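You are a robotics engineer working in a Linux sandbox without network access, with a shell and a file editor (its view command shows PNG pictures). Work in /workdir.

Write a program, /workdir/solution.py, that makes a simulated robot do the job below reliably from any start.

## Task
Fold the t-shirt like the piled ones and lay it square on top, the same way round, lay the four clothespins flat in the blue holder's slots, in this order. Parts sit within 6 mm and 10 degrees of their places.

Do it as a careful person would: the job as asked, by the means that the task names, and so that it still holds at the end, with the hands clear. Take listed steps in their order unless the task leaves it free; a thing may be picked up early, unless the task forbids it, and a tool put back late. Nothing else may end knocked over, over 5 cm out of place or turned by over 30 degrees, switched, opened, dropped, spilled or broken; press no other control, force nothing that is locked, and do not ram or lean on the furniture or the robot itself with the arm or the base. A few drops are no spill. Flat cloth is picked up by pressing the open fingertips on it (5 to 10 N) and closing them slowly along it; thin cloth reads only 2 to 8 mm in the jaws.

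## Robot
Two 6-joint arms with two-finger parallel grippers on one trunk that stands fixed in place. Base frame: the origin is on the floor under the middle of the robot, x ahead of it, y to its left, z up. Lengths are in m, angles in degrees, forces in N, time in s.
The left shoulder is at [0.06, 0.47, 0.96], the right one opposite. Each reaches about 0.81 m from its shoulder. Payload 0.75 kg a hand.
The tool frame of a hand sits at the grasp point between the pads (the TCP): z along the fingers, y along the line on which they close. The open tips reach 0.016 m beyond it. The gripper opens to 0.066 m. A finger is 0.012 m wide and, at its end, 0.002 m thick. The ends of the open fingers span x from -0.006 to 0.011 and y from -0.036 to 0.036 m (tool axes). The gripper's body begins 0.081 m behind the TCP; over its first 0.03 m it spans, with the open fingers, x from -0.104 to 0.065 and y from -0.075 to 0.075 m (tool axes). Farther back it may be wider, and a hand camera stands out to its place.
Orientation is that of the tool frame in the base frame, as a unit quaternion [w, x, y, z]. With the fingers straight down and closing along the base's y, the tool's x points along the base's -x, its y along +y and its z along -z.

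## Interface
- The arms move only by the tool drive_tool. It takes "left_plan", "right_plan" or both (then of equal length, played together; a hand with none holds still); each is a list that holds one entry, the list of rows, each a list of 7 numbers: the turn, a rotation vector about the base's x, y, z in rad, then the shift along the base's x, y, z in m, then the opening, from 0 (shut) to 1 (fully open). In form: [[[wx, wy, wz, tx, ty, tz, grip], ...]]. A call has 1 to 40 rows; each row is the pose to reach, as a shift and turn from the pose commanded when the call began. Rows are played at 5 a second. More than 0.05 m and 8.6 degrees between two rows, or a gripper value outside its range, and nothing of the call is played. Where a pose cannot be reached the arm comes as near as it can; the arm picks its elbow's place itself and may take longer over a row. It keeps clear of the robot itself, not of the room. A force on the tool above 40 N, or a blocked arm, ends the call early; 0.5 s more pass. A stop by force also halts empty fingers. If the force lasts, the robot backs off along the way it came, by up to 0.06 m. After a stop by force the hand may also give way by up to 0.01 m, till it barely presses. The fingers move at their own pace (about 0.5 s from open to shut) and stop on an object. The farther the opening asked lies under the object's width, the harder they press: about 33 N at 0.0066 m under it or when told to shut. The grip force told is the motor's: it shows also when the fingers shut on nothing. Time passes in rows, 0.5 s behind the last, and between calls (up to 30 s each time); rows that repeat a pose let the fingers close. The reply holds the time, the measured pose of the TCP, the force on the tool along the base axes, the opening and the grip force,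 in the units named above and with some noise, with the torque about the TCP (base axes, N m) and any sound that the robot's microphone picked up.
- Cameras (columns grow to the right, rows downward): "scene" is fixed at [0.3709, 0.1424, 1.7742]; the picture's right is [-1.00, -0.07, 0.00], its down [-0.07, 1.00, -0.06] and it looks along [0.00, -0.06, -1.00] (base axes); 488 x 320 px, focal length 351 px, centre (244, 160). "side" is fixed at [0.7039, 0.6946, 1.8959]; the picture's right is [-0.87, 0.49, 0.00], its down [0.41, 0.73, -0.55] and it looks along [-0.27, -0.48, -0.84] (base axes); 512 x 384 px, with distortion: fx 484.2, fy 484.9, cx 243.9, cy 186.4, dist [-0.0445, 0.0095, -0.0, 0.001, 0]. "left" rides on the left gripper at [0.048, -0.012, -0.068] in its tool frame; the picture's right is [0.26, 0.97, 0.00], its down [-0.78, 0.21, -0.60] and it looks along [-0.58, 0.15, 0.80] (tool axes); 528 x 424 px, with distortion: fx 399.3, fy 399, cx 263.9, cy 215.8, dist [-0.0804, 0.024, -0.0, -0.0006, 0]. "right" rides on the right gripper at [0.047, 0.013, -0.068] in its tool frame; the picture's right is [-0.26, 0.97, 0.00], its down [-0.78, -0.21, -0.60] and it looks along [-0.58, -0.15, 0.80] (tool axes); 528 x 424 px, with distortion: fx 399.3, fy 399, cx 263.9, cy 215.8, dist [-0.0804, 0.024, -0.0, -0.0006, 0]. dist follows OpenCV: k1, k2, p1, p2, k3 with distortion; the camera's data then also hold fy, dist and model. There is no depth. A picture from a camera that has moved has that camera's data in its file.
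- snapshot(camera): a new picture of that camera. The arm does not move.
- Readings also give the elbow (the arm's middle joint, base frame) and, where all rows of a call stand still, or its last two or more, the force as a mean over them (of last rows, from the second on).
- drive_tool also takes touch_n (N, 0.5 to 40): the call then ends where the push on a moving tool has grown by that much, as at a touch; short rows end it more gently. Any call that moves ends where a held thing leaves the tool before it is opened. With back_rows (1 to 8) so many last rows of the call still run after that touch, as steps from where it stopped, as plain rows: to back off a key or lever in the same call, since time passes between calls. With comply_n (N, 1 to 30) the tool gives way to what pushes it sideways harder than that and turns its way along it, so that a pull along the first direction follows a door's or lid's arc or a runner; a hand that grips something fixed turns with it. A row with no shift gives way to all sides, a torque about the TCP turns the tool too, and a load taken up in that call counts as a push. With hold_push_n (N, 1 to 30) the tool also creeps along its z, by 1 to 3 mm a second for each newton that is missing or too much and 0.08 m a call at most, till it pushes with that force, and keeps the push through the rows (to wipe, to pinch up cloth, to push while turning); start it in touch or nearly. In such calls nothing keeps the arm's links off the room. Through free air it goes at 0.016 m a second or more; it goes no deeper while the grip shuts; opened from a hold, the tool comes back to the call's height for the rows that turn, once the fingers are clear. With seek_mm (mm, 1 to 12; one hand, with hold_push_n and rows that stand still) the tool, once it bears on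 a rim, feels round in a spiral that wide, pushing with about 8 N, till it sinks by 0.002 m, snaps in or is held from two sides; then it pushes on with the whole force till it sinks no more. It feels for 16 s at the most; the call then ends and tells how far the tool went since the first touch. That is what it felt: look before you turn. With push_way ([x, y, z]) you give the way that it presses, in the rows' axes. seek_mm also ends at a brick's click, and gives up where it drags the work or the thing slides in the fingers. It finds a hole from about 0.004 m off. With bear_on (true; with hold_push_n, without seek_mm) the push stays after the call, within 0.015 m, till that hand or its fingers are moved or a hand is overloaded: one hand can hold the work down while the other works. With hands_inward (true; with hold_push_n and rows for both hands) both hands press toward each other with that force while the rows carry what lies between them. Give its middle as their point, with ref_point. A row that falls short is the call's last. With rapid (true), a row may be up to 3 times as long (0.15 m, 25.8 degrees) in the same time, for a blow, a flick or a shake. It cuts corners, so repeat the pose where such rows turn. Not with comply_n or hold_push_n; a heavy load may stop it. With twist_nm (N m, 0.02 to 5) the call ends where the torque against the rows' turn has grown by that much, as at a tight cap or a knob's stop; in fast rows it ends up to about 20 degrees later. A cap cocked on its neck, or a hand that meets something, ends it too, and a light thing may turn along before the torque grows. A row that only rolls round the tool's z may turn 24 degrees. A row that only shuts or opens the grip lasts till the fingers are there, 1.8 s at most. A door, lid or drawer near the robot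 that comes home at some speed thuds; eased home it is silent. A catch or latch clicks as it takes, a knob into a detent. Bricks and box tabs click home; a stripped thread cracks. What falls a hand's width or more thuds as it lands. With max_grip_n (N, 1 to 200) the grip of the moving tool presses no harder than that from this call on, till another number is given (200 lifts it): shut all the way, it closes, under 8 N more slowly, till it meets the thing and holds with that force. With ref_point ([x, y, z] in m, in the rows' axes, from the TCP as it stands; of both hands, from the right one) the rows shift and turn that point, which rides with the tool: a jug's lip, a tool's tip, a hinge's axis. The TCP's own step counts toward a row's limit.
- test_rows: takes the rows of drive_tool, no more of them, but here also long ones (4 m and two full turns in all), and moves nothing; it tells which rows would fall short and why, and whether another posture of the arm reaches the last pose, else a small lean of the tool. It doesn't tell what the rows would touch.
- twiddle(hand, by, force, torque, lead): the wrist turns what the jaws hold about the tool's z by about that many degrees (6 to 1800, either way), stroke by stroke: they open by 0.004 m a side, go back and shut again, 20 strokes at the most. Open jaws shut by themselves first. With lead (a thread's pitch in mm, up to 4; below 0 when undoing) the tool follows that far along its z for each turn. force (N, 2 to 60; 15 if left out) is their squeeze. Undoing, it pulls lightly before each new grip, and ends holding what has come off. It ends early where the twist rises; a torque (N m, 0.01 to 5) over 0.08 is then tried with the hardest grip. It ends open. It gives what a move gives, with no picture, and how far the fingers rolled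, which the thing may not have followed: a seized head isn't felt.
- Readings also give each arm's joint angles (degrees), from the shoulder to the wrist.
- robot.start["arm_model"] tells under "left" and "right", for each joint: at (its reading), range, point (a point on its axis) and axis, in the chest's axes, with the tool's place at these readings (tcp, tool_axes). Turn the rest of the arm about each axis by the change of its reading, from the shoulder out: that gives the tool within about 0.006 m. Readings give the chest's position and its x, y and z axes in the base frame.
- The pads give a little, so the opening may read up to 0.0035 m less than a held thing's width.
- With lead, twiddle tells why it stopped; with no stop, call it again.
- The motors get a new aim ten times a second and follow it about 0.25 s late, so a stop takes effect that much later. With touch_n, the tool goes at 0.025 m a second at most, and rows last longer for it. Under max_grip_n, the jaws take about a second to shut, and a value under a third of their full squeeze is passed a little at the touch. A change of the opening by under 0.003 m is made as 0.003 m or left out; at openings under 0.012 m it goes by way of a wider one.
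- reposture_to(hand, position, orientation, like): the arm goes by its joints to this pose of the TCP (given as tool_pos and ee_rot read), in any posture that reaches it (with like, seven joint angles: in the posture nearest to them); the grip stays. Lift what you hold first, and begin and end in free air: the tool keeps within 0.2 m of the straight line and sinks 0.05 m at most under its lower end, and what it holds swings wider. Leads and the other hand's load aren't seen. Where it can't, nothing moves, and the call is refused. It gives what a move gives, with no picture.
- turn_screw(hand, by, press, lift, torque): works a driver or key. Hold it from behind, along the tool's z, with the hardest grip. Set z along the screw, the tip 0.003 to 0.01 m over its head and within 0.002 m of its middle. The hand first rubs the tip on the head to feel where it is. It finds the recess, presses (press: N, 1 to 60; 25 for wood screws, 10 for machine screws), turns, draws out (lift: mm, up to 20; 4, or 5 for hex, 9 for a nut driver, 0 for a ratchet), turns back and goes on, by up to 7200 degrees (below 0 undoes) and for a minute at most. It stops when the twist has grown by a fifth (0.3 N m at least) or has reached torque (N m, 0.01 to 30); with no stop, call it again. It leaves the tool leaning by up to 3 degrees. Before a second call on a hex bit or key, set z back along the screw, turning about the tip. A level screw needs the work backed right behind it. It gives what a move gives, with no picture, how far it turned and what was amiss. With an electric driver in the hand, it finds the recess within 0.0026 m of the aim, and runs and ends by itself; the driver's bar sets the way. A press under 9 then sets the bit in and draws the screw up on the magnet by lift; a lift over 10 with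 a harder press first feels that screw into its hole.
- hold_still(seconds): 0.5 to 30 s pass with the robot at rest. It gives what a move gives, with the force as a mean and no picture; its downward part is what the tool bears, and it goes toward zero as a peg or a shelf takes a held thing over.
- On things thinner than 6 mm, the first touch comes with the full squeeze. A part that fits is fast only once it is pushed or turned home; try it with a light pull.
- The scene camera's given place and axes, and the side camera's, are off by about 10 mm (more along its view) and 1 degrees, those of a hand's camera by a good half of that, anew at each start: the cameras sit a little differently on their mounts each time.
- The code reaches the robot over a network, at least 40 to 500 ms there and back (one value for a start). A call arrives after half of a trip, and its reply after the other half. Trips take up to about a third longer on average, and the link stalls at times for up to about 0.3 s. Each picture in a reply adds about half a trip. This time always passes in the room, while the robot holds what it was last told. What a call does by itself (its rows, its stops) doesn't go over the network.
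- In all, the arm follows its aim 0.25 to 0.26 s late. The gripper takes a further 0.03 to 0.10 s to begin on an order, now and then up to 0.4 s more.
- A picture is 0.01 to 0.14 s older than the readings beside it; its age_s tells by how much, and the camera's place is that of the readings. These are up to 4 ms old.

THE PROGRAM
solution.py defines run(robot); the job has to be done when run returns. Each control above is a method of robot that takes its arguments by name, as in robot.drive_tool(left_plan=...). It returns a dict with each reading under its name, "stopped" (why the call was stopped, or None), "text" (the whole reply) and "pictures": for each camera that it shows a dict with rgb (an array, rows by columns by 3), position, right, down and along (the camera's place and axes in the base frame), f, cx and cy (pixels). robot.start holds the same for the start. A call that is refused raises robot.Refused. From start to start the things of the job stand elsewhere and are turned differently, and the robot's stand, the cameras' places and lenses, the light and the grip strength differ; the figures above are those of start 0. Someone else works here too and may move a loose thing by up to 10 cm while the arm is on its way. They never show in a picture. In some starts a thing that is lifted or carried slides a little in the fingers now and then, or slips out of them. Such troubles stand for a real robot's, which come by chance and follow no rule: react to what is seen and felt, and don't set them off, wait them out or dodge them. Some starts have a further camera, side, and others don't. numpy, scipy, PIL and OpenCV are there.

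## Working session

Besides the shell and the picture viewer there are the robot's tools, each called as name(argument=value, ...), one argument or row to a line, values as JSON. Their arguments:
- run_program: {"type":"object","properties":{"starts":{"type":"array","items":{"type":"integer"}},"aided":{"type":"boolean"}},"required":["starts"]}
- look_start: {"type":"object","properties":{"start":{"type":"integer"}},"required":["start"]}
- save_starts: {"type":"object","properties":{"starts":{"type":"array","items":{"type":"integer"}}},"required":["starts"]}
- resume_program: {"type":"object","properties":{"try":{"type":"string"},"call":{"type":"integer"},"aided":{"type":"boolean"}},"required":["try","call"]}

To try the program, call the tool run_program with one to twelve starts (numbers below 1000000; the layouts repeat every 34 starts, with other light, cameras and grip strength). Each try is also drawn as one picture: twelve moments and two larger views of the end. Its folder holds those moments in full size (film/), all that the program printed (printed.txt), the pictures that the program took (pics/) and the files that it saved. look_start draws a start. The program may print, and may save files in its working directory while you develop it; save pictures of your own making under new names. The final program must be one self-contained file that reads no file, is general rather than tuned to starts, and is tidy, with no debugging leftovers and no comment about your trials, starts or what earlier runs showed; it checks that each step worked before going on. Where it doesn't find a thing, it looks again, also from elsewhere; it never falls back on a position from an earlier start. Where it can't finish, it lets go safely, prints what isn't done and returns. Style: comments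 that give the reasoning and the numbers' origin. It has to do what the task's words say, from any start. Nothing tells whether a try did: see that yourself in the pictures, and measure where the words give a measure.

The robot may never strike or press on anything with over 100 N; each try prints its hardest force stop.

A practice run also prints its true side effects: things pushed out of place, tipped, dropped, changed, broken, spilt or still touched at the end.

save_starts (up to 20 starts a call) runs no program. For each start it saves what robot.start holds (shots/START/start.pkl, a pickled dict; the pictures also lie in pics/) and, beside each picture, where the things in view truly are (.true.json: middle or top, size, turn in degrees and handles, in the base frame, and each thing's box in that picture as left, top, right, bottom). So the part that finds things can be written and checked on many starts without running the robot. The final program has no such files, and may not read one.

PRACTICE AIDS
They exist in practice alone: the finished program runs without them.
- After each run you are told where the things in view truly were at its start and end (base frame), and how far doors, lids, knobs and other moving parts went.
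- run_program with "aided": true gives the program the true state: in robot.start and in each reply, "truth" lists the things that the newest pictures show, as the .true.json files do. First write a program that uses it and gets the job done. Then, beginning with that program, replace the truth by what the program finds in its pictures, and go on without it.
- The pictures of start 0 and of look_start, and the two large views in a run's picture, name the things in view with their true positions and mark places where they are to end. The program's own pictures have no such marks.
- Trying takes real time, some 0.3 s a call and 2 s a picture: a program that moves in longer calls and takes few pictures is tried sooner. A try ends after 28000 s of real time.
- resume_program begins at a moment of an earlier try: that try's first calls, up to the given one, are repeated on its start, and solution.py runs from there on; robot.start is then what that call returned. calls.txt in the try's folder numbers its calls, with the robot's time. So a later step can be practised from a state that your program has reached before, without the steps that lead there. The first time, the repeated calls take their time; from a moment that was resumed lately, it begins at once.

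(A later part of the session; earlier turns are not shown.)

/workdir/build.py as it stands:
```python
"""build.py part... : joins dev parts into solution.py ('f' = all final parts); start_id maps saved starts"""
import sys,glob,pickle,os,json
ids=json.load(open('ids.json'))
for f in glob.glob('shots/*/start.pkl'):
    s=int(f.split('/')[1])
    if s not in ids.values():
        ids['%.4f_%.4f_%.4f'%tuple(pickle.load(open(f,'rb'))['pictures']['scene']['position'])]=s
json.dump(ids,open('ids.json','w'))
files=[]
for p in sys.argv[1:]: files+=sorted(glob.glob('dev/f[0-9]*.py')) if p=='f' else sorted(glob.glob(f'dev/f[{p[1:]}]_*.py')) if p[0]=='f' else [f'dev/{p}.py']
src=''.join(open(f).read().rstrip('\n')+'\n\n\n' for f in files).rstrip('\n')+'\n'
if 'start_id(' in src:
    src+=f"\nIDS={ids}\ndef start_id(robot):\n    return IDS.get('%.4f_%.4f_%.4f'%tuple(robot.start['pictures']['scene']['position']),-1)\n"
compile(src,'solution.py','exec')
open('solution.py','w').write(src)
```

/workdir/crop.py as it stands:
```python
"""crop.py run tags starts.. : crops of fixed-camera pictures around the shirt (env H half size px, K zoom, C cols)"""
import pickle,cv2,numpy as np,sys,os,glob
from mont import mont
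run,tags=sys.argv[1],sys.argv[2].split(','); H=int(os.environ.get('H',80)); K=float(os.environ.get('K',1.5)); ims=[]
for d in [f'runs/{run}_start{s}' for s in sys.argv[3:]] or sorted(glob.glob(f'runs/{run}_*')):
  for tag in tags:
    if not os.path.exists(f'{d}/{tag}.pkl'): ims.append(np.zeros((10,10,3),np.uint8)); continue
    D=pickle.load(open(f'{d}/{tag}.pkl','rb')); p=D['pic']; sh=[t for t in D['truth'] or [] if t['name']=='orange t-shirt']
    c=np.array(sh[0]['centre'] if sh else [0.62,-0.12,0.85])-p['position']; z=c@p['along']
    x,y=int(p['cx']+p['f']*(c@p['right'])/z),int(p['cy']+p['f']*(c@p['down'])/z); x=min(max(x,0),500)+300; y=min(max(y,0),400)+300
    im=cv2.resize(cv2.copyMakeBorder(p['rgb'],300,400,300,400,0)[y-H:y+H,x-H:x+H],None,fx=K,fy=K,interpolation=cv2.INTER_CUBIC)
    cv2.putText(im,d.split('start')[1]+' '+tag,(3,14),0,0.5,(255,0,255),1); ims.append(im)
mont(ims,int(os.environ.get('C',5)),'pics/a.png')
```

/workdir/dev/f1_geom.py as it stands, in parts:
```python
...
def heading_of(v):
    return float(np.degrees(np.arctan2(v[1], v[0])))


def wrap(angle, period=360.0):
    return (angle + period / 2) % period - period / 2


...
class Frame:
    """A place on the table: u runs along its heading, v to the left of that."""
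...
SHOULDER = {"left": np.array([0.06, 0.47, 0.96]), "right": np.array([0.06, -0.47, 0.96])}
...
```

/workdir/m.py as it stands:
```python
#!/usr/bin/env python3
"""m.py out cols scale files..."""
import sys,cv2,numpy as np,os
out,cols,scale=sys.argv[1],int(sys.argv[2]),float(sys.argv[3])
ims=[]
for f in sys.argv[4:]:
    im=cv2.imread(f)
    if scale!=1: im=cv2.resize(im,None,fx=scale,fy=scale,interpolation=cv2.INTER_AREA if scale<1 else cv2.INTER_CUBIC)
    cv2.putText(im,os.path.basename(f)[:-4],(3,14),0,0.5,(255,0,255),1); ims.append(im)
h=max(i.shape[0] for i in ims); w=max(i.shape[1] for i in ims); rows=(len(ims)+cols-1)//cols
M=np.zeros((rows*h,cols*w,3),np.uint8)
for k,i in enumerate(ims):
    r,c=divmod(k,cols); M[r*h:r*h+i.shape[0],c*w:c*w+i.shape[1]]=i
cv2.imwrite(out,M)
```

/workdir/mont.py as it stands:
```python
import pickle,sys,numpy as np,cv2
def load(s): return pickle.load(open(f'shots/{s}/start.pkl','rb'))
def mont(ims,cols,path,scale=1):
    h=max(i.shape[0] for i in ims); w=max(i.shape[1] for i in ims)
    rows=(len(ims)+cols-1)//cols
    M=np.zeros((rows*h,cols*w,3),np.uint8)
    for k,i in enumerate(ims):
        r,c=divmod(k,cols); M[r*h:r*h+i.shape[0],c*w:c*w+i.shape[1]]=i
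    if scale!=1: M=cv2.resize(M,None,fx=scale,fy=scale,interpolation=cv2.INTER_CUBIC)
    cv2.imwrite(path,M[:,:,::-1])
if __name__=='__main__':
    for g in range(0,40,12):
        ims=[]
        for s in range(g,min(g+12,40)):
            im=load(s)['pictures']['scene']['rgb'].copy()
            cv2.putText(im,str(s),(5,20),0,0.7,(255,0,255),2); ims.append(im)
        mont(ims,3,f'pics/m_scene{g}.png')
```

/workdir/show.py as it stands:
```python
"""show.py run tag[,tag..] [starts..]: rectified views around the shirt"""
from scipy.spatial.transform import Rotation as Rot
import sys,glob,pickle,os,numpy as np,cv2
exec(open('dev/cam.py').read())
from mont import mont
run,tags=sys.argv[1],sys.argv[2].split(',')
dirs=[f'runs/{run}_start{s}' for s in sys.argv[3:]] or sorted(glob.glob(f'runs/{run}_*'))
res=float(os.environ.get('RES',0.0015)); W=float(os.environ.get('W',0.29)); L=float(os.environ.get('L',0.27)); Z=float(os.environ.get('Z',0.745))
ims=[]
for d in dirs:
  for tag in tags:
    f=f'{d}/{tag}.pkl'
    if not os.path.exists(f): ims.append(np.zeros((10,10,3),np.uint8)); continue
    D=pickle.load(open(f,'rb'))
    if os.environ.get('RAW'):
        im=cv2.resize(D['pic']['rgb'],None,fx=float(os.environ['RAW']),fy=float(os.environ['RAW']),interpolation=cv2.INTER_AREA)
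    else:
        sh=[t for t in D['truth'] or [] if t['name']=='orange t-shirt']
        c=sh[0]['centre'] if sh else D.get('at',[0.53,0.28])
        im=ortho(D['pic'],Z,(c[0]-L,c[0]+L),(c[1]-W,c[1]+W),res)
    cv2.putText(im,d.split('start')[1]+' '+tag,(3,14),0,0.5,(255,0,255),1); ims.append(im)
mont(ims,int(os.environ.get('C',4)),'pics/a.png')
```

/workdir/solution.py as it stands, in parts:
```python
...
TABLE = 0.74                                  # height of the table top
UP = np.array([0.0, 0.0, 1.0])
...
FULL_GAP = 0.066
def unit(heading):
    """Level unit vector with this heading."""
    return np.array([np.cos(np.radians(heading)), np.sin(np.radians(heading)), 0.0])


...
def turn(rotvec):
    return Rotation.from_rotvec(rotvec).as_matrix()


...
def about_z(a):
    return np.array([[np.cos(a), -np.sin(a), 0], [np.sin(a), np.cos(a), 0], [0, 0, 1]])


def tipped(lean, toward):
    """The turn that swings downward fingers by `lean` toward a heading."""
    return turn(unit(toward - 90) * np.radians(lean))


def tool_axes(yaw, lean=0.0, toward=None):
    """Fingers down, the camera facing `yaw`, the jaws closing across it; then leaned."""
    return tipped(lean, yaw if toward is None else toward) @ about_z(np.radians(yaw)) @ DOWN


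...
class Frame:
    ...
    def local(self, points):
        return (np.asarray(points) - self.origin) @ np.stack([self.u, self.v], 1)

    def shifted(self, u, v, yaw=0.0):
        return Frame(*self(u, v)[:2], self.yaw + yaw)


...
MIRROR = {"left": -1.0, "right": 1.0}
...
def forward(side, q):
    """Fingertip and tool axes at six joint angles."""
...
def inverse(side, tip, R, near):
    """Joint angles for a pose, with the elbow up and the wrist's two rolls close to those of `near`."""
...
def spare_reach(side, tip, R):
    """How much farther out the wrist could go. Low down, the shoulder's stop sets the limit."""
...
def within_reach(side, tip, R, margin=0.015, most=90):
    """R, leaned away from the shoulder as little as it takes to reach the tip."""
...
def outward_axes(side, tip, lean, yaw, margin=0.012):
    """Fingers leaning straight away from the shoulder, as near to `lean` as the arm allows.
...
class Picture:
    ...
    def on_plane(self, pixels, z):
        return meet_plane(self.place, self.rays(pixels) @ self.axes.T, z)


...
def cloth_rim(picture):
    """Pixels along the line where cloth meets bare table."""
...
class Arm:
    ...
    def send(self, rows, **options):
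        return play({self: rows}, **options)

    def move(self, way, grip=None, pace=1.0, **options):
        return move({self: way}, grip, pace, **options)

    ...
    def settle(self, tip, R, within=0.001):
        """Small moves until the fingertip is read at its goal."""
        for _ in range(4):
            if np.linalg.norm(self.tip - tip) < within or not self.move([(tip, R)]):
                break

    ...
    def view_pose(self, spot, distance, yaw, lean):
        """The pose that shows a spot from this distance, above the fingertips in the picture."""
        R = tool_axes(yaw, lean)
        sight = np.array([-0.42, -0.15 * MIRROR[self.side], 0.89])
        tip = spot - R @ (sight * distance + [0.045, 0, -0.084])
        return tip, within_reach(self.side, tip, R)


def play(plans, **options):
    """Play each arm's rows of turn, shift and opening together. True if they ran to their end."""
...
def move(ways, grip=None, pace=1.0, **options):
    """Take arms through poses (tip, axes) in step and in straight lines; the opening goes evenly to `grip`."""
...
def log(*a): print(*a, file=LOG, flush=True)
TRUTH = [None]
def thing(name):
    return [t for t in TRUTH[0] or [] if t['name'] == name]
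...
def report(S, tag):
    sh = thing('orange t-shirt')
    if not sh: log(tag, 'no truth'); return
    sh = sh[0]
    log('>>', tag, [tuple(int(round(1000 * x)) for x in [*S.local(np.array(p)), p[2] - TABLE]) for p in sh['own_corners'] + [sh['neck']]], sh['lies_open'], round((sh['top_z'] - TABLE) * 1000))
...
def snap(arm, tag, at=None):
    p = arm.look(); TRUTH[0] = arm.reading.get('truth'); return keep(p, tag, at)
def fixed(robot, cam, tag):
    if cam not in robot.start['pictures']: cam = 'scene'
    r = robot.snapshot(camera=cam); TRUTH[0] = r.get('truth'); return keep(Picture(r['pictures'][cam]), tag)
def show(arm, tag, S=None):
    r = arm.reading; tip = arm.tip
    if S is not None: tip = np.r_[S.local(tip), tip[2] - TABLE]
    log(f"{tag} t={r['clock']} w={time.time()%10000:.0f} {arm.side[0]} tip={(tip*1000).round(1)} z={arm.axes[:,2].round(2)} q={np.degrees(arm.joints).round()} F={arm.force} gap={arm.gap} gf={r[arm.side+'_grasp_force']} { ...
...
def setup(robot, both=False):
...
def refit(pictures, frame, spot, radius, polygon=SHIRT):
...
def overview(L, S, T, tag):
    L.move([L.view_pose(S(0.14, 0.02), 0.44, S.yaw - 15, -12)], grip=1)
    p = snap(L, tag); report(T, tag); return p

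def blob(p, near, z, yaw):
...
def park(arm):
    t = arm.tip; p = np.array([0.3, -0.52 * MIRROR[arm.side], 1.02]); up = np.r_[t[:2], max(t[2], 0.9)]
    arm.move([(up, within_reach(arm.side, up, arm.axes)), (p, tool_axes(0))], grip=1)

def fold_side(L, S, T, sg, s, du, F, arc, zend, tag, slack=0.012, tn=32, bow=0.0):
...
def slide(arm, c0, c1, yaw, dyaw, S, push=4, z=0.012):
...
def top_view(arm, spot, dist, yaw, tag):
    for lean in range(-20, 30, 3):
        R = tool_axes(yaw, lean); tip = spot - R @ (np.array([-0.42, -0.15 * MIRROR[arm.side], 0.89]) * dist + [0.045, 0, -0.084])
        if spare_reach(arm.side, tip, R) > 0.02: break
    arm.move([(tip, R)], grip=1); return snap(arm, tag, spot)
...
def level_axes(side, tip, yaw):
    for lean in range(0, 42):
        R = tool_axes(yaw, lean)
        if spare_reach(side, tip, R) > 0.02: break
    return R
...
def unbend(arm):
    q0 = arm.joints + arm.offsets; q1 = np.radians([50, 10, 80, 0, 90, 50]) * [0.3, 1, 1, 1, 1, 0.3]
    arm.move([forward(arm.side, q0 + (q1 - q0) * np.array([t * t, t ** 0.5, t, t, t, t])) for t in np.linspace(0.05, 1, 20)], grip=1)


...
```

```bash
cd /workdir; C=5 K=2.2 H=62 python3 crop.py 016 a,b,c,d,V5 2; cp pics/a.png pics/b.png; C=5 K=2.2 H=62 python3 crop.py 017 a,b,c,d,e 3; ./m.py pics/c.png 1 1 pics/b.png pics/a.png
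```

```text
(no output)
```

View /workdir/pics/c.png

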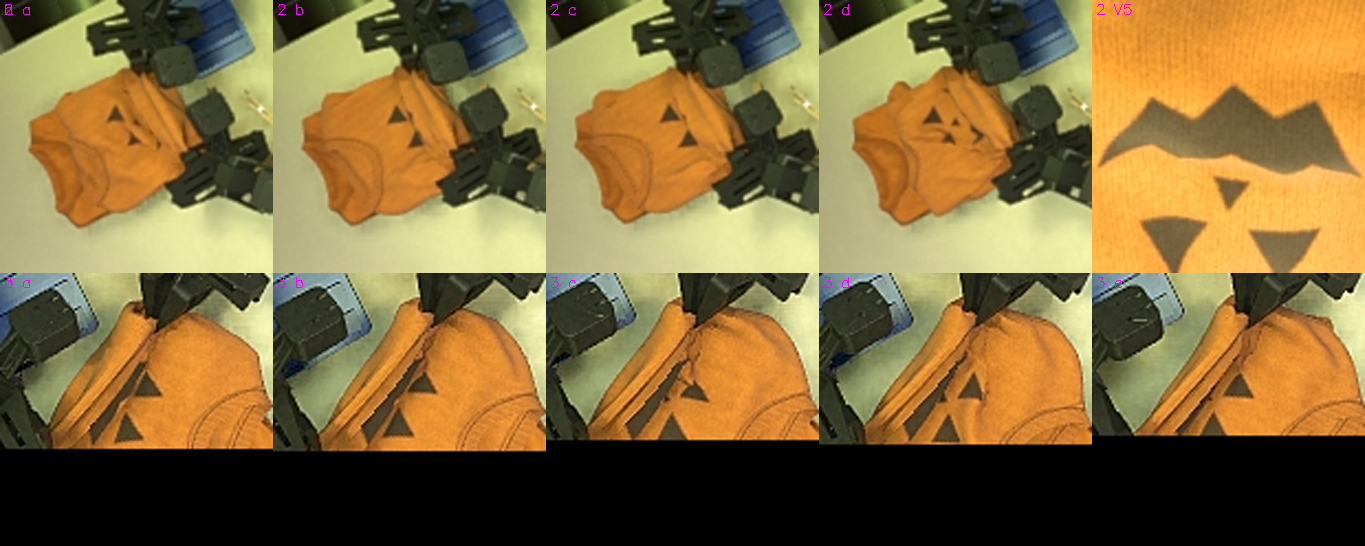

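```bash
cd /workdir
C=3 RES=0.0013 W=0.27 L=0.2 python3 show.py 014 V2,V2b,V3 2 3 9
```

```text
(no output)
```

View /workdir/pics/a.png

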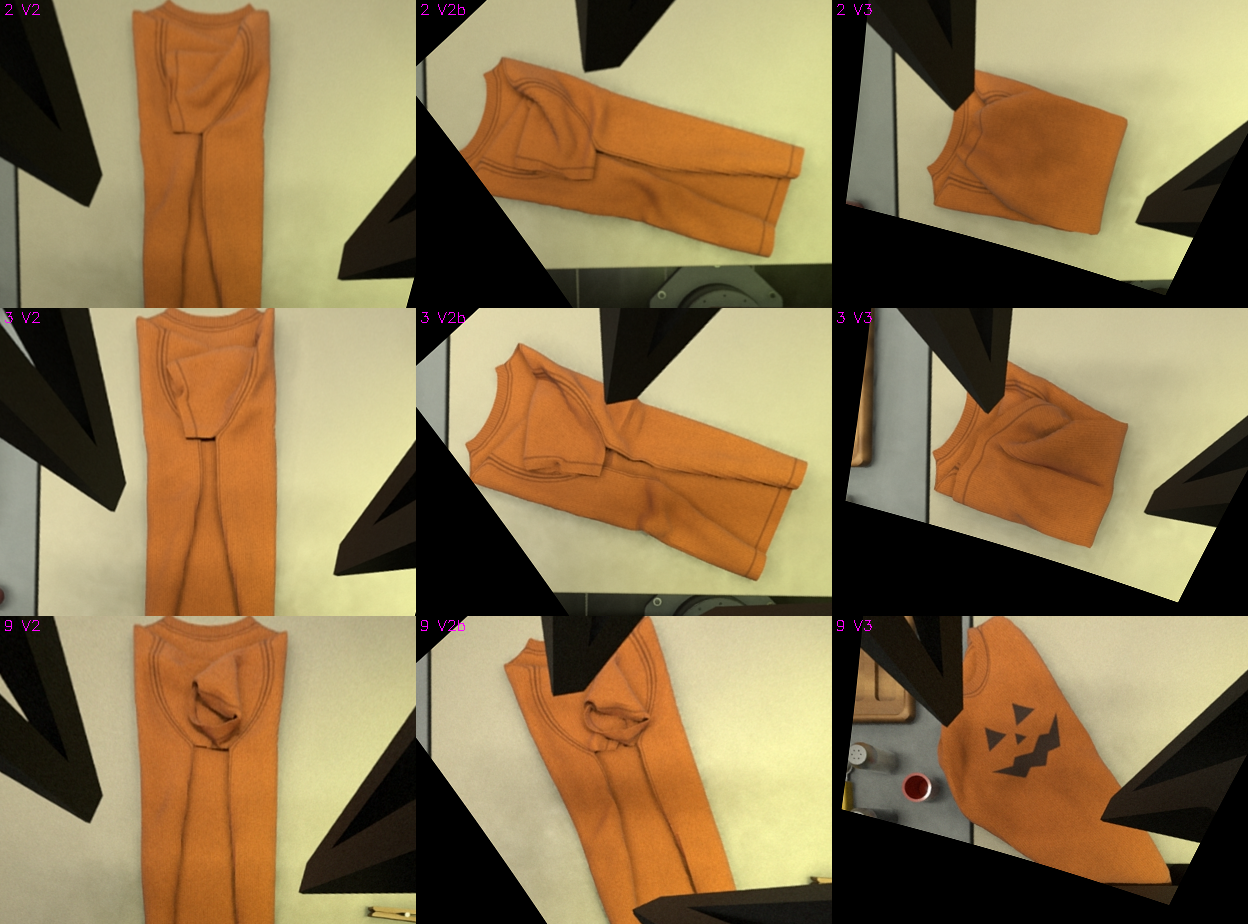

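```bash
cd /workdir; head -5 layouts.txt | cut -c1-250; cat > lay.py <<'E'
import json,glob,numpy as np
exec(open('dev/f1_geom.py').read())
def layouts():
    out={}
    for s in range(40):
        th={}
        for f in glob.glob(f'shots/{s}/pics/*.true.json'):
            d=json.load(open(f)); d=d['things'] if isinstance(d,dict) and 'things' in d else d
            for t in d:
                if 'centre' in t: th[(t['name'],tuple(t['centre']))]=t
        o=out.setdefault(s%34,{}); o.update(th)
    res={}
    for k,th in out.items():
        T=list(th.values()); g=lambda n:[t for t in T if t['name']==n]
        sh=g('orange t-shirt')[0]; oc=np.array(sh['own_corners']); o=(oc[0]+oc[1])/2
        pl=g('folded orange t-shirt'); P=None
        if pl: p=max(pl,key=lambda t:t['centre'][2]); P=Frame(*p['centre'][:2],wrap(p['yaw']+90))
        res[k]=dict(S=Frame(o[0],o[1],heading_of(np.array(sh['neck'])-o)),P=P,pins=g('clothespin'),holder=g('blue holder'),all=T)
    return res
if __name__=='__main__':
    for k,l in sorted(layouts().items()):
        S,P=l['S'],l['P']
        if P is None: print(k,'nopile',S.origin[:2].round(2)); continue
        r=lambda s,p:np.linalg.norm((p-SHOULDER[s])[:2])
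        print(f"{k:2d} hem {S.origin[0]:.2f} {S.origin[1]:.2f} {S.yaw:3.0f} pile {P.origin[0]:.2f} {P.origin[1]:5.2f} {P.yaw:3.0f} | R side u=.09/.05/0: {r('right',P(.09,-.09)):.2f} {r('right',P(.05,-.09)):.2f} {r('right',P(0,-.09)):.2f} farmid {r('right',P(.11,0)):.2f} | L far {r('left',P(.1,.07)):.2f} near {r('left',P(-.11,.07)):.2f} | pinsmaxy {max(p['centre'][1] for p in l['pins'])-S.origin[1]:.2f} n{len(l['pins'])}")
E
python3 lay.py
```

```text
0 ['scene', 'right', 'left', 'side'] [0.3709 0.1424 1.7742] 351.0 [0.3191, 0.1541, 1.0552] [0.3244, -0.1383, 0.9888] [0.06, 0.47, 0.0] [0.0001, 0.0, 0.9599]
     orange t-shirt [0.581, 0.391, 0.742]   [[0.353, 0.22, 0.742], [0.346, 0.553, 0.742], [0.691, 0.646, 0.743], [0.701, 0.141, 0.743]] [0.784, 0.395, 0.742]
     blue holder [0.405, -0.156, 0.746] [0.132, 0.106, 0.013] -85.0  
     clothespin [0.363, -0.016, 0.748] [0.084, 0.016, 0.016] 87.0  
     clothespin [0.309, -0.093, 0.748] [0.084, 0.016, 0.016] 89.0  
 0 hem 0.35 0.39   1 pile 0.68 -0.06  31 | R side u=.09/.05/0: 0.83 0.79 0.74 farmid 0.85 | L far 0.79 near 0.72 | pinsmaxy -0.28 n4
 1 hem 0.33 0.24  -1 pile 0.61 -0.22 -10 | R side u=.09/.05/0: 0.64 0.60 0.56 farmid 0.70 | L far 0.92 near 0.76 | pinsmaxy -0.25 n4
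 2 hem 0.34 0.25   0 pile 0.66 -0.13  -3 | R side u=.09/.05/0: 0.73 0.69 0.65 farmid 0.78 | L far 0.88 near 0.72 | pinsmaxy -0.25 n4
 3 hem 0.30 0.22   1 pile 0.62 -0.21  17 | R side u=.09/.05/0: 0.70 0.66 0.61 farmid 0.72 | L far 0.86 near 0.77 | pinsmaxy -0.26 n4
 4 hem 0.35 0.24  -4 pile 0.61 -0.22   0 | R side u=.09/.05/0: 0.66 0.62 0.58 farmid 0.71 | L far 0.90 near 0.77 | pinsmaxy -0.28 n4
 5 hem 0.30 0.21  10 pile 0.59 -0.19  -5 | R side u=.09/.05/0: 0.64 0.60 0.55 farmid 0.69 | L far 0.87 near 0.72 | pinsmaxy -0.20 n4
 6 hem 0.26 0.25  -3 pile 0.60 -0.25  11 | R side u=.09/.05/0: 0.67 0.63 0.58 farmid 0.69 | L far 0.89 near 0.79 | pinsmaxy -0.29 n4
 7 hem 0.36 0.25  -6 pile 0.73 -0.20   6 | R side u=.09/.05/0: 0.79 0.75 0.70 farmid 0.83 | L far 0.97 near 0.83 | pinsmaxy -0.27 n4
 8 hem 0.30 0.24  -3 pile 0.67 -0.24  10 | R side u=.09/.05/0: 0.73 0.69 0.64 farmid 0.76 | L far 0.93 near 0.82 | pinsmaxy -0.32 n4
 9 hem 0.22 0.29  -2 pile 0.51 -0.20   3 | R side u=.09/.05/0: 0.57 0.54 0.49 farmid 0.62 | L far 0.80 near 0.69 | pinsmaxy -0.26 n4
10 hem 0.28 0.24  -1 pile 0.58 -0.19  17 | R side u=.09/.05/0: 0.67 0.63 0.58 farmid 0.70 | L far 0.82 near 0.74 | pinsmaxy -0.32 n4
11 nopile [0.35 0.31]
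12 hem 0.30 0.21   1 pile 0.63 -0.22  10 | R side u=.09/.05/0: 0.69 0.65 0.61 farmid 0.73 | L far 0.89 near 0.78 | pinsmaxy -0.25 n4
13 hem 0.29 0.32   4 pile 0.62 -0.10  -5 | R side u=.09/.05/0: 0.70 0.66 0.62 farmid 0.76 | L far 0.84 near 0.67 | pinsmaxy -0.24 n4
14 hem 0.33 0.28  -2 pile 0.65 -0.18  -5 | R side u=.09/.05/0: 0.70 0.66 0.62 farmid 0.75 | L far 0.92 near 0.76 | pinsmaxy -0.26 n4
15 hem 0.32 0.30  -1 pile 0.70 -0.10  -6 | R side u=.09/.05/0: 0.77 0.73 0.69 farmid 0.83 | L far 0.90 near 0.72 | pinsmaxy -0.24 n4
16 hem 0.30 0.34   0 pile 0.62 -0.16  10 | R side u=.09/.05/0: 0.71 0.67 0.62 farmid 0.75 | L far 0.84 near 0.73 | pinsmaxy -0.25 n4
17 hem 0.26 0.19   4 pile 0.63 -0.21  20 | R side u=.09/.05/0: 0.71 0.67 0.62 farmid 0.73 | L far 0.87 near 0.79 | pinsmaxy -0.22 n4
18 hem 0.24 0.34  -3 pile 0.58 -0.10 -25 | R side u=.09/.05/0: 0.62 0.60 0.57 farmid 0.70 | L far 0.85 near 0.65 | pinsmaxy -0.32 n4
19 hem 0.37 0.26  -2 pile 0.69 -0.17  23 | R side u=.09/.05/0: 0.79 0.75 0.70 farmid 0.81 | L far 0.88 near 0.80 | pinsmaxy -0.24 n4
20 hem 0.27 0.26  -2 pile 0.59 -0.25   1 | R side u=.09/.05/0: 0.63 0.59 0.54 farmid 0.67 | L far 0.90 near 0.77 | pinsmaxy -0.29 n4
21 hem 0.29 0.30   0 pile 0.64 -0.16   1 | R side u=.09/.05/0: 0.71 0.67 0.62 farmid 0.76 | L far 0.88 near 0.74 | pinsmaxy -0.24 n4
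22 hem 0.40 0.28   0 pile 0.64 -0.20   2 | R side u=.09/.05/0: 0.70 0.66 0.61 farmid 0.75 | L far 0.91 near 0.77 | pinsmaxy -0.29 n4
23 hem 0.34 0.25   0 pile 0.65 -0.21   5 | R side u=.09/.05/0: 0.71 0.67 0.62 farmid 0.75 | L far 0.91 near 0.78 | pinsmaxy -0.23 n4
24 hem 0.27 0.26   5 pile 0.53 -0.20   4 | R side u=.09/.05/0: 0.59 0.55 0.51 farmid 0.64 | L far 0.82 near 0.70 | pinsmaxy -0.27 n4
25 hem 0.29 0.20   0 pile 0.66 -0.23   1 | R side u=.09/.05/0: 0.70 0.66 0.61 farmid 0.74 | L far 0.94 near 0.80 | pinsmaxy -0.22 n4
26 hem 0.29 0.37  -2 pile 0.63 -0.07  26 | R side u=.09/.05/0: 0.78 0.74 0.69 farmid 0.81 | L far 0.77 near 0.69 | pinsmaxy -0.31 n4
27 hem 0.29 0.30   0 pile 0.54 -0.14   1 | R side u=.09/.05/0: 0.62 0.59 0.54 farmid 0.68 | L far 0.79 near 0.66 | pinsmaxy -0.24 n4
28 hem 0.33 0.28   1 pile 0.65 -0.21  -2 | R side u=.09/.05/0: 0.69 0.65 0.61 farmid 0.74 | L far 0.92 near 0.77 | pinsmaxy -0.24 n4
29 nopile [0.34 0.32]
30 hem 0.27 0.29   2 pile 0.59 -0.14 -15 | R side u=.09/.05/0: 0.63 0.60 0.56 farmid 0.71 | L far 0.86 near 0.68 | pinsmaxy -0.31 n4
31 hem 0.33 0.33  -1 pile 0.69 -0.15   1 | R side u=.09/.05/0: 0.76 0.72 0.67 farmid 0.81 | L far 0.91 near 0.76 | pinsmaxy -0.26 n4
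32 hem 0.35 0.28   4 pile 0.69 -0.20  -7 | R side u=.09/.05/0: 0.73 0.70 0.65 farmid 0.79 | L far 0.96 near 0.80 | pinsmaxy -0.23 n4
33 hem 0.21 0.22   1 pile 0.60 -0.14 -15 | R side u=.09/.05/0: 0.64 0.61 0.57 farmid 0.72 | L far 0.87 near 0.69 | pinsmaxy -0.29 n4
```

```bash
cd /workdir; C=5 RES=0.0012 W=0.17 L=0.17 python3 show.py 014 V4,V5 10 8 33 4 6; cp pics/a.png pics/b.png;  C=4 RES=0.0012 W=0.17 L=0.17 python3 show.py 014 V4,V5 2 3; ./m.py pics/c.png 1 1 pics/b.png pics/a.png
```

```text
(no output)
```

View /workdir/pics/c.png

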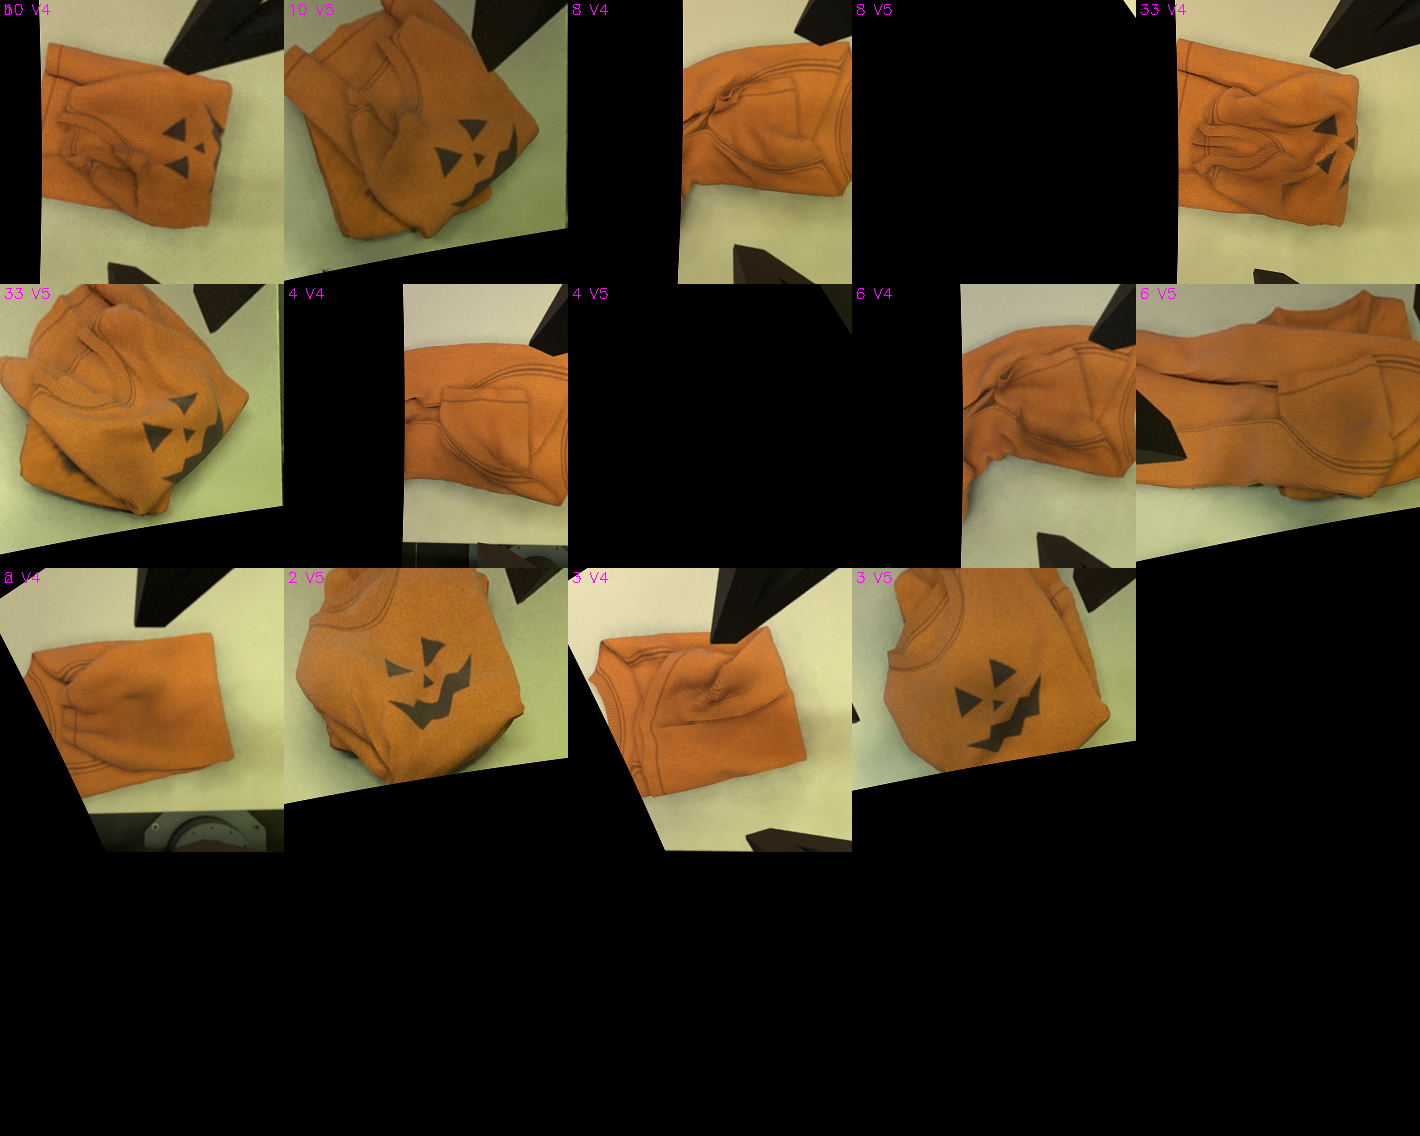

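```bash
cd /workdir; python3 - <<'E'
import pickle
d=pickle.load(open('shots/0/start.pkl','rb'))
for j in d['arm_model']['right']['joints'] if isinstance(d['arm_model']['right'],dict) and 'joints' in d['arm_model']['right'] else [d['arm_model']['right']]: print(str(j)[:700])
E
cat > dev/xe.py <<'E'
def pointing(lean, toward): return tipped(lean, toward) @ -UP
def aimed(R, fingers):
    axis = np.cross(R[:, 2], fingers); size = np.linalg.norm(axis)
    return turn(axis / max(size, 1e-9) * np.arctan2(size, R[:, 2] @ fingers)) @ R
def reaching(side, tip, ideal, lean, toward, margin=0.012):
    """ideal axes with the fingers swung to the reachable direction nearest the wanted"""
    away = heading_of(tip - SHOULDER[side]); wanted = pointing(lean, toward)
    if spare_reach(side, tip, aimed(ideal, wanted)) >= margin: return aimed(ideal, wanted)
    best = outward_axes(side, tip, lean, away, margin + 0.01)[:, 2]
    for share in np.linspace(0, 1, 21):
        d = wanted * (1 - share) + best * share; R = aimed(ideal, d / np.linalg.norm(d))
        if spare_reach(side, tip, R) >= margin: break
    return R
def rect(p, guess, length, z, long=False):
    B, ln, wd = blob(p, guess(length / 2, 0), z, guess.yaw)
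    if long and wd > ln:
        c = B(ln / 2, 0); yaw = guess.yaw + wrap(B.yaw + 90 - guess.yaw, 180); ln, wd = wd, ln; B = Frame(c[0], c[1], yaw).shifted(-ln / 2, 0); log('  turned', yaw)
    return B, ln, wd
def sides(p, B, u, z, wd):
    o = B.local(p.on_plane(cloth_rim(p), TABLE + z)); o = o[(abs(o[:, 0] - u) < 0.01) & (abs(o[:, 1]) < wd / 2 + 0.02)]
    lo, hi = o[o[:, 1] < -0.04, 1], o[o[:, 1] > 0.04, 1]
    out = (np.median(lo) if len(lo) else -wd / 2, np.median(hi) if len(hi) else wd / 2); log('  sides', np.round(out, 3), len(lo), len(hi)); return out
def side_axes(arm, spot, inward, yaw, tilt):
    along = yaw if abs(wrap(heading_of(spot - SHOULDER[arm.side]) - yaw)) < 90 else yaw + 180
    for k in range(0, 41):
        R = tipped(k, along) @ tool_axes(yaw, tilt + k / 4, inward)
        if spare_reach(arm.side, spot, R) > 0.012: break
    log('  side_axes', arm.side, k, round(np.linalg.norm((spot - SHOULDER[arm.side])[:2]), 3)); return R
def side_pinch(grips, B, gap, outside, tilt, thick, push=6):
    """grips: {arm: (edge point, inward, yaw)}"""
    op = gap / FULL_GAP; poses = {}
    for arm, (edge, inward, yaw) in grips.items():
        spot = edge + unit(inward) * (gap / 2 - outside); poses[arm] = spot, side_axes(arm, spot, inward, yaw, tilt)
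    move({a: [(s + UP * 0.1, R)] for a, (s, R) in poses.items()}, grip=op)
    move({a: [(s + UP * (thick + 0.022), R)] for a, (s, R) in poses.items()})
    for arm, (s, R) in poses.items():
        arm.move([(s + UP * (thick + 0.012), R)]); arm.settle(s + UP * (thick + 0.012), R, 0.0015); snap(arm, f'h{arm.side[0]}{int(thick * 1000)}')
        arm.move([(s + UP * (0.006 + thick / 3), R)], pace=0.5); show(arm, 'low', B)
        n = 5; shift = unit(grips[arm][1]) * gap * 0.35
        arm.send([[0] * 6 + [op]] * 3 + [[0, 0, 0, *(shift * k / n), op * (1 - k / n)] for k in range(1, n + 1)] + [[0, 0, 0, *shift, 0]], hold_push_n=push, push_way=[0, 0, -1]); show(arm, 'pinch', B)
        if arm.reading['stopped']: arm.send([[0] * 7])
def held(side, F, u, half, z, flip, lean, inset=25):
    """pose of a side grip: F(u, +-half), cloth corner flipped by `flip` from trailing ahead (0) to trailing behind (180)"""
    sg = -MIRROR[side]; tip = F(u, sg * half, z); inward = F.yaw - sg * 90
    ideal = turn(F.v * np.radians(flip)) @ tool_axes(F.yaw + 180, 90, inward)
    return tip, reaching(side, tip, ideal, lean, inward + sg * inset)
def let_go(arms, wide=0.025, out=0.03):
    ways = {}
    for arm in arms:
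        R = arm.axes; ways[arm] = [(arm.tip + UP * abs(R[2, 1]) * (wide - arm.gap) / 2, R)]
    move(ways, grip=wide / FULL_GAP, pace=0.5); play({a: [[0] * 6 + [a.grip]] for a in arms})
    for arm in arms:
        R, p = arm.axes, arm.tip; back = -R[:, 2] * [1, 1, 0]; back /= np.linalg.norm(back)
        if hasattr(arm, 'out'): back = back + arm.out; back /= np.linalg.norm(back)
        ways[arm] = [(p + back * out + UP * 0.01, R), (p + back * (out + 0.035) + UP * 0.09, R)]
    move(ways, pace=0.5)
def goto(arm, tip, R, grip=None, n=12):
    q0 = arm.joints + arm.offsets; q1 = inverse(arm.side, tip, R, np.zeros(6)); log('  goto', np.degrees(q0).round(), np.degrees(q1).round())
    arm.move([forward(arm.side, q0 + (q1 - q0) * t) for t in np.linspace(1 / n, 1, n)], grip=grip)
def press_path(arm, spots, yaws, S, push=4, z=0.012, pace=0.6):
    lean = max(np.degrees(np.arccos(-level_axes(arm.side, c, y)[2, 2])) for c, y in zip(spots, yaws))
    R = tool_axes(yaws[0], lean); c0 = spots[0]
    goto(arm, c0 + UP * (z + 0.08), R, 1); arm.move([(c0 + UP * (z + 0.03), R)]); arm.move([(c0 + UP * z, R)])
    arm.send([[0] * 6 + [1]] * 6, hold_push_n=push, push_way=[0, 0, -1]); show(arm, 'press', S)
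    t, R = arm.tip, arm.axes; way = []
    for a, b, ya, yb in zip(spots, spots[1:], yaws, yaws[1:]):
        n = int(max(abs(yb - ya) / 6, np.linalg.norm(b - a) / 0.024)) + 1
        way += [(t + (a + (b - a) * k / n - c0), about_z(np.radians(ya + (yb - ya) * k / n - yaws[0])) @ R) for k in range(1, n + 1)]
    arm.move(way, hold_push_n=push, push_way=[0, 0, -1]); show(arm, 'slid', S)
    arm.move([(arm.tip + UP * 0.07, arm.axes)])
E
cat > dev/x8.py <<'E'
V = {  # option, du, gap, tilt, ramp power
 2: ('Y', 0.038, 0.026, 10, 1.4), 3: ('Y', 0.036, 0.032, 12, 1.4), 7: ('Y', 0.038, 0.026, 10, 1.8), 9: ('Y', 0.040, 0.032, 8, 1.2),
 0: ('Y', 0.036, 0.026, 10, 1.4), 30: ('Y', 0.038, 0.022, 10, 1.6),
 4: ('Z', 0.038, 0.026, 10, 1.4), 10: ('Z', 0.036, 0.032, 12, 1.2), 33: ('Z', 0.040, 0.026, 10, 1.8), 8: ('Z', 0.038, 0.022, 10, 1.4),
}
def run(robot):
    L, Rt, S, T = setup(robot, True); S0 = S
    v = V[start_id(robot)]; log(v); opt, du, gap, tilt, power = v; F = 0.093
    TRUTH[0] = robot.start['truth']
    if not thing('folded orange t-shirt') or len(thing('clothespin')) < 4: Rt.move([Rt.view_pose(np.array([0.52, -0.12, 0.78]), 0.45, 20, 0)]); snap(Rt, 'tmp'); park(Rt)
    pile = max(thing('folded orange t-shirt'), key=lambda t: t['centre'][2]); log('pile', pile['centre'], pile['yaw'])
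    c = S0(*T.local(np.array(pile['centre']))); P = Frame(c[0], c[1], pile['yaw'] + 90 + S0.yaw - T.yaw); PT = Frame(*pile['centre'][:2], pile['yaw'] + 90)
    ylim = max(t['centre'][1] + 0.042 * abs(np.sin(np.radians(t['yaw']))) + 0.008 for t in thing('clothespin')) + 0.02
    ylim = max(ylim, 0.0); hx = S0.origin[0]; log('ylim', ylim, 'hem', S0.origin)
    fold_side(L, S, T, 1, 0.5, du, F, 0.5, 0.022, 'l')
    d = 0.0
    while np.linalg.norm((S(0.29, -0.225 + d) - SHOULDER['left'])[:2]) > 0.66: d += 0.01
    if d > 0.015:
        slide(L, S(0.22, 0.06), S(0.22, 0.06 + d), S.yaw - 90, 0, S); S = S.shifted(0, d)
        S = refit([overview(L, S, T, 'V1b')], S, (0.22, -0.2), 0.25)
    fold_side(L, S, T, -1, 0.5, du, F, 0.5, 0.03, 'r')
    B, ln, wd = rect(overview(L, S, T, 'V2'), S, 0.44, 0.006, True)
    G = Frame(max(0.31, hx - 0.01), ylim + 0.095, 0)
    if opt == 'Y':
        press_path(L, [B(0.235, 0), G(0.235, 0)], [B.yaw - 90, G.yaw - 90], B)
    else:
        c = np.array([hx + 0.22, S0.origin[1] + 0.05, TABLE]); c[0] = min(c[0], 0.56)
        press_path(L, [B(0.235, 0), c, c, G(0.21, 0)], [B.yaw + 90, B.yaw + 80, -105, -110], B)
    p = overview(L, G, T, 'V2b'); B, ln, wd = rect(p, G, 0.44, 0.006, True)
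    if opt == 'Z' and abs(B.yaw) > 6:
        press_path(L, [B(0.36, 0), G(0.36, 0)], [B.yaw - 90, -90], B)
        p = overview(L, G, T, 'V2c'); B, ln, wd = rect(p, G, 0.44, 0.006, True)
    def pick(B, ug, wd, thick, tag, gap):
        p = top_view(L, B(ug + 0.02, 0), 0.28, B.yaw - 15, tag); lo, hi = sides(p, B, ug, thick * 0.6, wd)
        goto(L, B(ug, hi + 0.03, 0.2), tool_axes(B.yaw + 180, 10, B.yaw - 90)); goto(Rt, B(ug + 0.03, lo - 0.08, 0.2), within_reach('right', B(ug + 0.03, lo - 0.08, 0.2), tool_axes(B.yaw + 180, 15, B.yaw + 90)))
        side_pinch({Rt: (B(ug, lo), B.yaw + 90, B.yaw + 180), L: (B(ug, hi), B.yaw - 90, B.yaw + 180)}, B, gap, 0.006, tilt + (thick > 0.012) * 5, thick)
        a, b = L.tip, Rt.tip; m = (a + b) / 2; return Frame(m[0], m[1], B.yaw), np.linalg.norm((a - b)[:2]) / 2 + 0.002
    def go(way, half, pace=0.7):
        move({a: [held(a.side, F, u, half, z, flip, lean) for F, u, z, flip, lean in way] for a in (L, Rt)}, pace=pace)
    A, half = pick(B, 0.022 if opt == 'Y' else 0.045, wd, 0.008, 'e1', gap); log('half', half)
    H = 0.2; adv = 0.195 if opt == 'Y' else 0.19; top = 0.0
    while np.linalg.norm((A(top + adv, -half) - SHOULDER['right'])[:2]) > 0.745 and A(top, 0)[0] > hx - 0.03: top -= 0.005
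    log('top', top)
    go([(A, top * t, 0.015 + (H - 0.015) * t, 90 * t ** 0.7, 15 + 20 * t) for t in np.linspace(0.1, 1, 10)], half); show(L, 'top', A); show(Rt, 'top', A); fixed(robot, 'side', 'top'); report(A, 'top')
    go([(A, top + adv * t, 0.028 + (H - 0.028) * (1 - t ** power), 90 + 90 * t ** 1.5, 35 + 10 * t) for t in np.linspace(0.1, 1, 12)], half); show(L, 'end', A); show(Rt, 'end', A); fixed(robot, 'side', 'down'); report(A, 'down')
    L.out, Rt.out = A.v, -A.v; let_go([L, Rt]); park(Rt)
    G = A.shifted(top - 0.01, 0)
    p = top_view(L, G(0.11, 0), 0.36, -20, 'V3'); B, ln, wd = rect(p, G, 0.22, 0.012); report(B, 'V3')
    w = unit(P.yaw - 52); ug = 0.07
    if opt == 'Y':
        c = np.array([max(hx + 0.12, 0.42), ylim + 0.16, TABLE]); G = Frame(max(0.29, hx - 0.03), ylim + 0.1, 0)
        press_path(L, [B(ln / 2, 0), c, c, G(ln / 2, 0)], [B.yaw - 135, B.yaw - 125, 45, 50], B, z=0.018)
        p = top_view(L, G(0.11, 0), 0.36, -20, 'V4'); B, ln, wd = rect(p, G, 0.22, 0.012); report(B, 'V4')
        A, half = pick(B, 0.048, wd, 0.022, 'e2', gap + 0.008); log('half', half); drop = ln - 0.048; s = 0.03
        while np.linalg.norm((P(ug, half) - w * s - SHOULDER['left'])[:2]) > 0.755: s += 0.005
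        E = Frame(*(P.origin - w * s)[:2], P.yaw); log('s', s)
        go([(A, 0.06 * t, 0.025 + 0.235 * t, 90 * t ** 0.7, 18 + 17 * t) for t in np.linspace(0.1, 1, 10)], half); show(L, 'hang', A); show(Rt, 'hang', A)
        a, b = A(0.06, 0), E(ug - drop - 0.03, 0)
        go([(Frame(*(a + (b - a) * t)[:2], A.yaw + (E.yaw - A.yaw) * t), 0, 0.26, 90, 35) for t in np.linspace(0.2, 1, 5)], half); fixed(robot, 'side', 'y0')
        base = 0.042 if s < 0.05 else 0.0
        go([(E, ug - (drop + 0.03) * (1 - t), 0.075 + (base + drop - 0.075) * (1 - t ** power), 90 + 90 * t ** 1.5, 35 + 10 * t) for t in np.linspace(0, 1, 12)], half); show(L, 'laid', P); show(Rt, 'laid', P); fixed(robot, 'side', 'y1'); report(PT, 'y1')
        L.out = E.v; let_go([L], 0.035); unbend(L)
    else:
        s = 0.0; u = ln - 0.047
        lo, hi = sides(top_view(L, B(u - 0.02, -0.02), 0.28, B.yaw - 15, 'e2'), B, u, 0.013, wd); park(L)
        side_pinch({Rt: (B(u, lo), B.yaw + 90, B.yaw)}, B, gap + 0.008, 0.006, tilt + 5, 0.022); half = wd / 2 - 0.012
        t0 = Rt.tip; E = Frame(*(P.origin - w * 0.2)[:2], P.yaw); s = 0.2; e = E(ug, -half)
        Rt.move([held('right', Frame(*(t0 + (e - t0) * t)[:2], B.yaw + (P.yaw - B.yaw) * t), 0, 0, 0.03 + 0.05 * min(1, 2 * t), 180, 40) for t in np.linspace(0.05, 1, 8)], pace=0.6)
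    L.move([L.view_pose(P(-0.03, 0.1, 0.03), 0.5, -40, 15)], grip=1); snap(L, 'y2'); report(PT, 'y2')
    Rt.move([held('right', Frame(*(P.origin - w * s * (1 - t))[:2], P.yaw), ug, half, 0.075 - 0.008 * t, 180, 45) for t in np.linspace(0.1, 1, 8)], pace=0.5); show(Rt, 'dragged', P); snap(L, 'y3'); report(PT, 'y3')
    Rt.out = -P.v; let_go([Rt], 0.035); snap(L, 'y4'); park(L); unbend(Rt)
    top_view(Rt, P(-0.03, 0, 0.05), 0.42, 25, 'V5'); report(PT, 'V5'); park(Rt); fixed(robot, 'side', 'end')
E
python3 build.py f dbg xc xd xe x8
cat > t.py <<'E'
import os; os.chdir('/tmp')
exec(open('/workdir/solution.py').read())
A=Frame(0.33,0.11,0)
for side in ('left','right'):
    q=inverse(side,A(0,-MIRROR[side]*0.08),tool_axes(180,10,MIRROR[side]*90),np.zeros(6)); print(side,np.degrees(q).round())
    way=[(A,0,0.015+0.185*t,90*t**0.7,15+20*t) for t in np.linspace(0.1,1,4)]+[(A,0.2*t,0.028+0.172*(1-t**1.4),90+90*t**1.5,35+10*t) for t in np.linspace(0.25,1,4)]
    way+=[(Frame(x,y,0),0.07,0.07,180,45) for x,y in ((0.52,-0.03),)]+([(Frame(.73,-.2,6),0.07,0.07,180,45)] if side=='right' else [])
    for F,u,z,fl,le in way:
        tip,R=held(side,F,u,0.08,z,fl,le); q=inverse(side,tip,R,q); print('  ',tip.round(2),R[:,2].round(2),R[:,1].round(2),np.degrees(q).round(),round(spare_reach(side,tip,R),3))
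E
python3 t.py
```

```text
{'at': [51.45, 14.41, 0.0, 84.66, -0.01, 82.14, 51.19], 'range': [[-175.0, 175.0], [-104.0, 70.0], [0.0, 0.0], [2.0, 178.0], [-175.0, 175.0], [-105.0, 126.0], [-175.0, 175.0]], 'point': [[0.06, -0.47, -0.048], [0.06, -0.47, 0.0], [0.06, -0.47, 0.0], [0.1425, -0.3665, 0.2757], [0.2655, -0.212, 0.2442], [0.3271, -0.1348, 0.2284], [0.3257, -0.1366, 0.1237]], 'axis': [[0.0, 0.0, 1.0], [-0.7821, 0.6232, 0.0], [0.0, 0.0, 0.0], [-0.7821, 0.6232, 0.0], [0.6154, 0.7723, -0.1578], [-0.7821, 0.6231, -0.0003], [-0.0131, -0.0168, -0.9998]], 'slides': [False, False, False, False, False, False, False], 'tcp': [0.3245, -0.1382, 0.0287], 'tool_axes': [[-0.9999, -0.0037, 0.0123], [-0.0039, 0.9999, -0.0168], [
left [  42.   27.  118.   16.   29. -151.]
   [0.33 0.19 0.77] [ 0.12 -0.26 -0.96] [ 0.39 -0.87  0.29] [  43.   19.  125.   18.   21. -129.] 0.269
   [0.33 0.19 0.83] [ 0.17 -0.35 -0.92] [ 0.8  -0.5   0.34] [  42.    9.  128.   23.   24. -102.] 0.287
   [0.33 0.19 0.88] [ 0.2  -0.44 -0.87] [ 0.96 -0.1   0.28] [ 40.  -0. 129.  26.  28. -81.] 0.283
   [0.33 0.19 0.94] [ 0.24 -0.52 -0.82] [0.96 0.24 0.13] [ 38.  -8. 128.  29.  32. -61.] 0.279
   [0.38 0.19 0.92] [ 0.26 -0.55 -0.79] [0.91 0.41 0.01] [ 32.   1. 124.  43.  30. -68.] 0.261
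   [0.43 0.19 0.87] [ 0.27 -0.58 -0.77] [ 0.74  0.63 -0.22] [ 26.  13. 119.  59.  28. -67.] 0.247
   [0.48 0.19 0.83] [ 0.29 -0.61 -0.74] [ 0.39  0.78 -0.5 ] [ 22.  26. 111.  73.  29. -57.] 0.208
   [0.53 0.19 0.77] [ 0.3  -0.64 -0.71] [-0.13  0.71 -0.7 ] [ 19.  40. 100.  81.  31. -37.] 0.154
   [0.59 0.05 0.81] [ 0.3  -0.64 -0.71] [-0.13  0.71 -0.7 ] [31. 53. 63. 46. 33. 13.] 0.049
right [  60.   52.   68.    6.   52. -123.]
   [0.33 0.03 0.77] [ 0.12  0.26 -0.96] [-0.39 -0.87 -0.29] [ 62.  43.  78.   2.  41. -95.] 0.092
   [0.33 0.03 0.83] [ 0.17  0.35 -0.92] [-0.8  -0.5  -0.34] [ 61.  35.  83.   2.  39. -64.] 0.112
   [0.33 0.03 0.88] [ 0.2   0.44 -0.87] [-0.96 -0.1  -0.28] [ 61.  28.  87.   3.  37. -41.] 0.118
   [0.33 0.03 0.94] [ 0.24  0.52 -0.82] [-0.96  0.24 -0.13] [ 61.  21.  88.   4.  36. -20.] 0.124
   [0.38 0.03 0.92] [ 0.26  0.55 -0.79] [-0.91  0.41 -0.01] [ 55.  27.  85.  11.  31. -19.] 0.115
   [0.43 0.03 0.87] [ 0.27  0.58 -0.77] [-0.74  0.63  0.22] [ 50.  34.  81.  22.  27. -11.] 0.107
   [0.48 0.03 0.83] [ 0.29  0.61 -0.74] [-0.39  0.78  0.5 ] [46. 45. 74. 34. 24.  1.] 0.082
   [0.53 0.03 0.77] [ 0.3   0.64 -0.71] [0.13 0.71 0.7 ] [41. 57. 63. 44. 24. 20.] 0.041
   [ 0.59 -0.11  0.81] [ 0.3   0.64 -0.71] [0.13 0.71 0.7 ] [25. 47. 74. 55. 34. -0.] 0.078
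   [ 0.81 -0.27  0.81] [ 0.85  0.23 -0.47] [0.31 0.5  0.81] [15. 69. 41.  2.  8. 64.] -0.0
```

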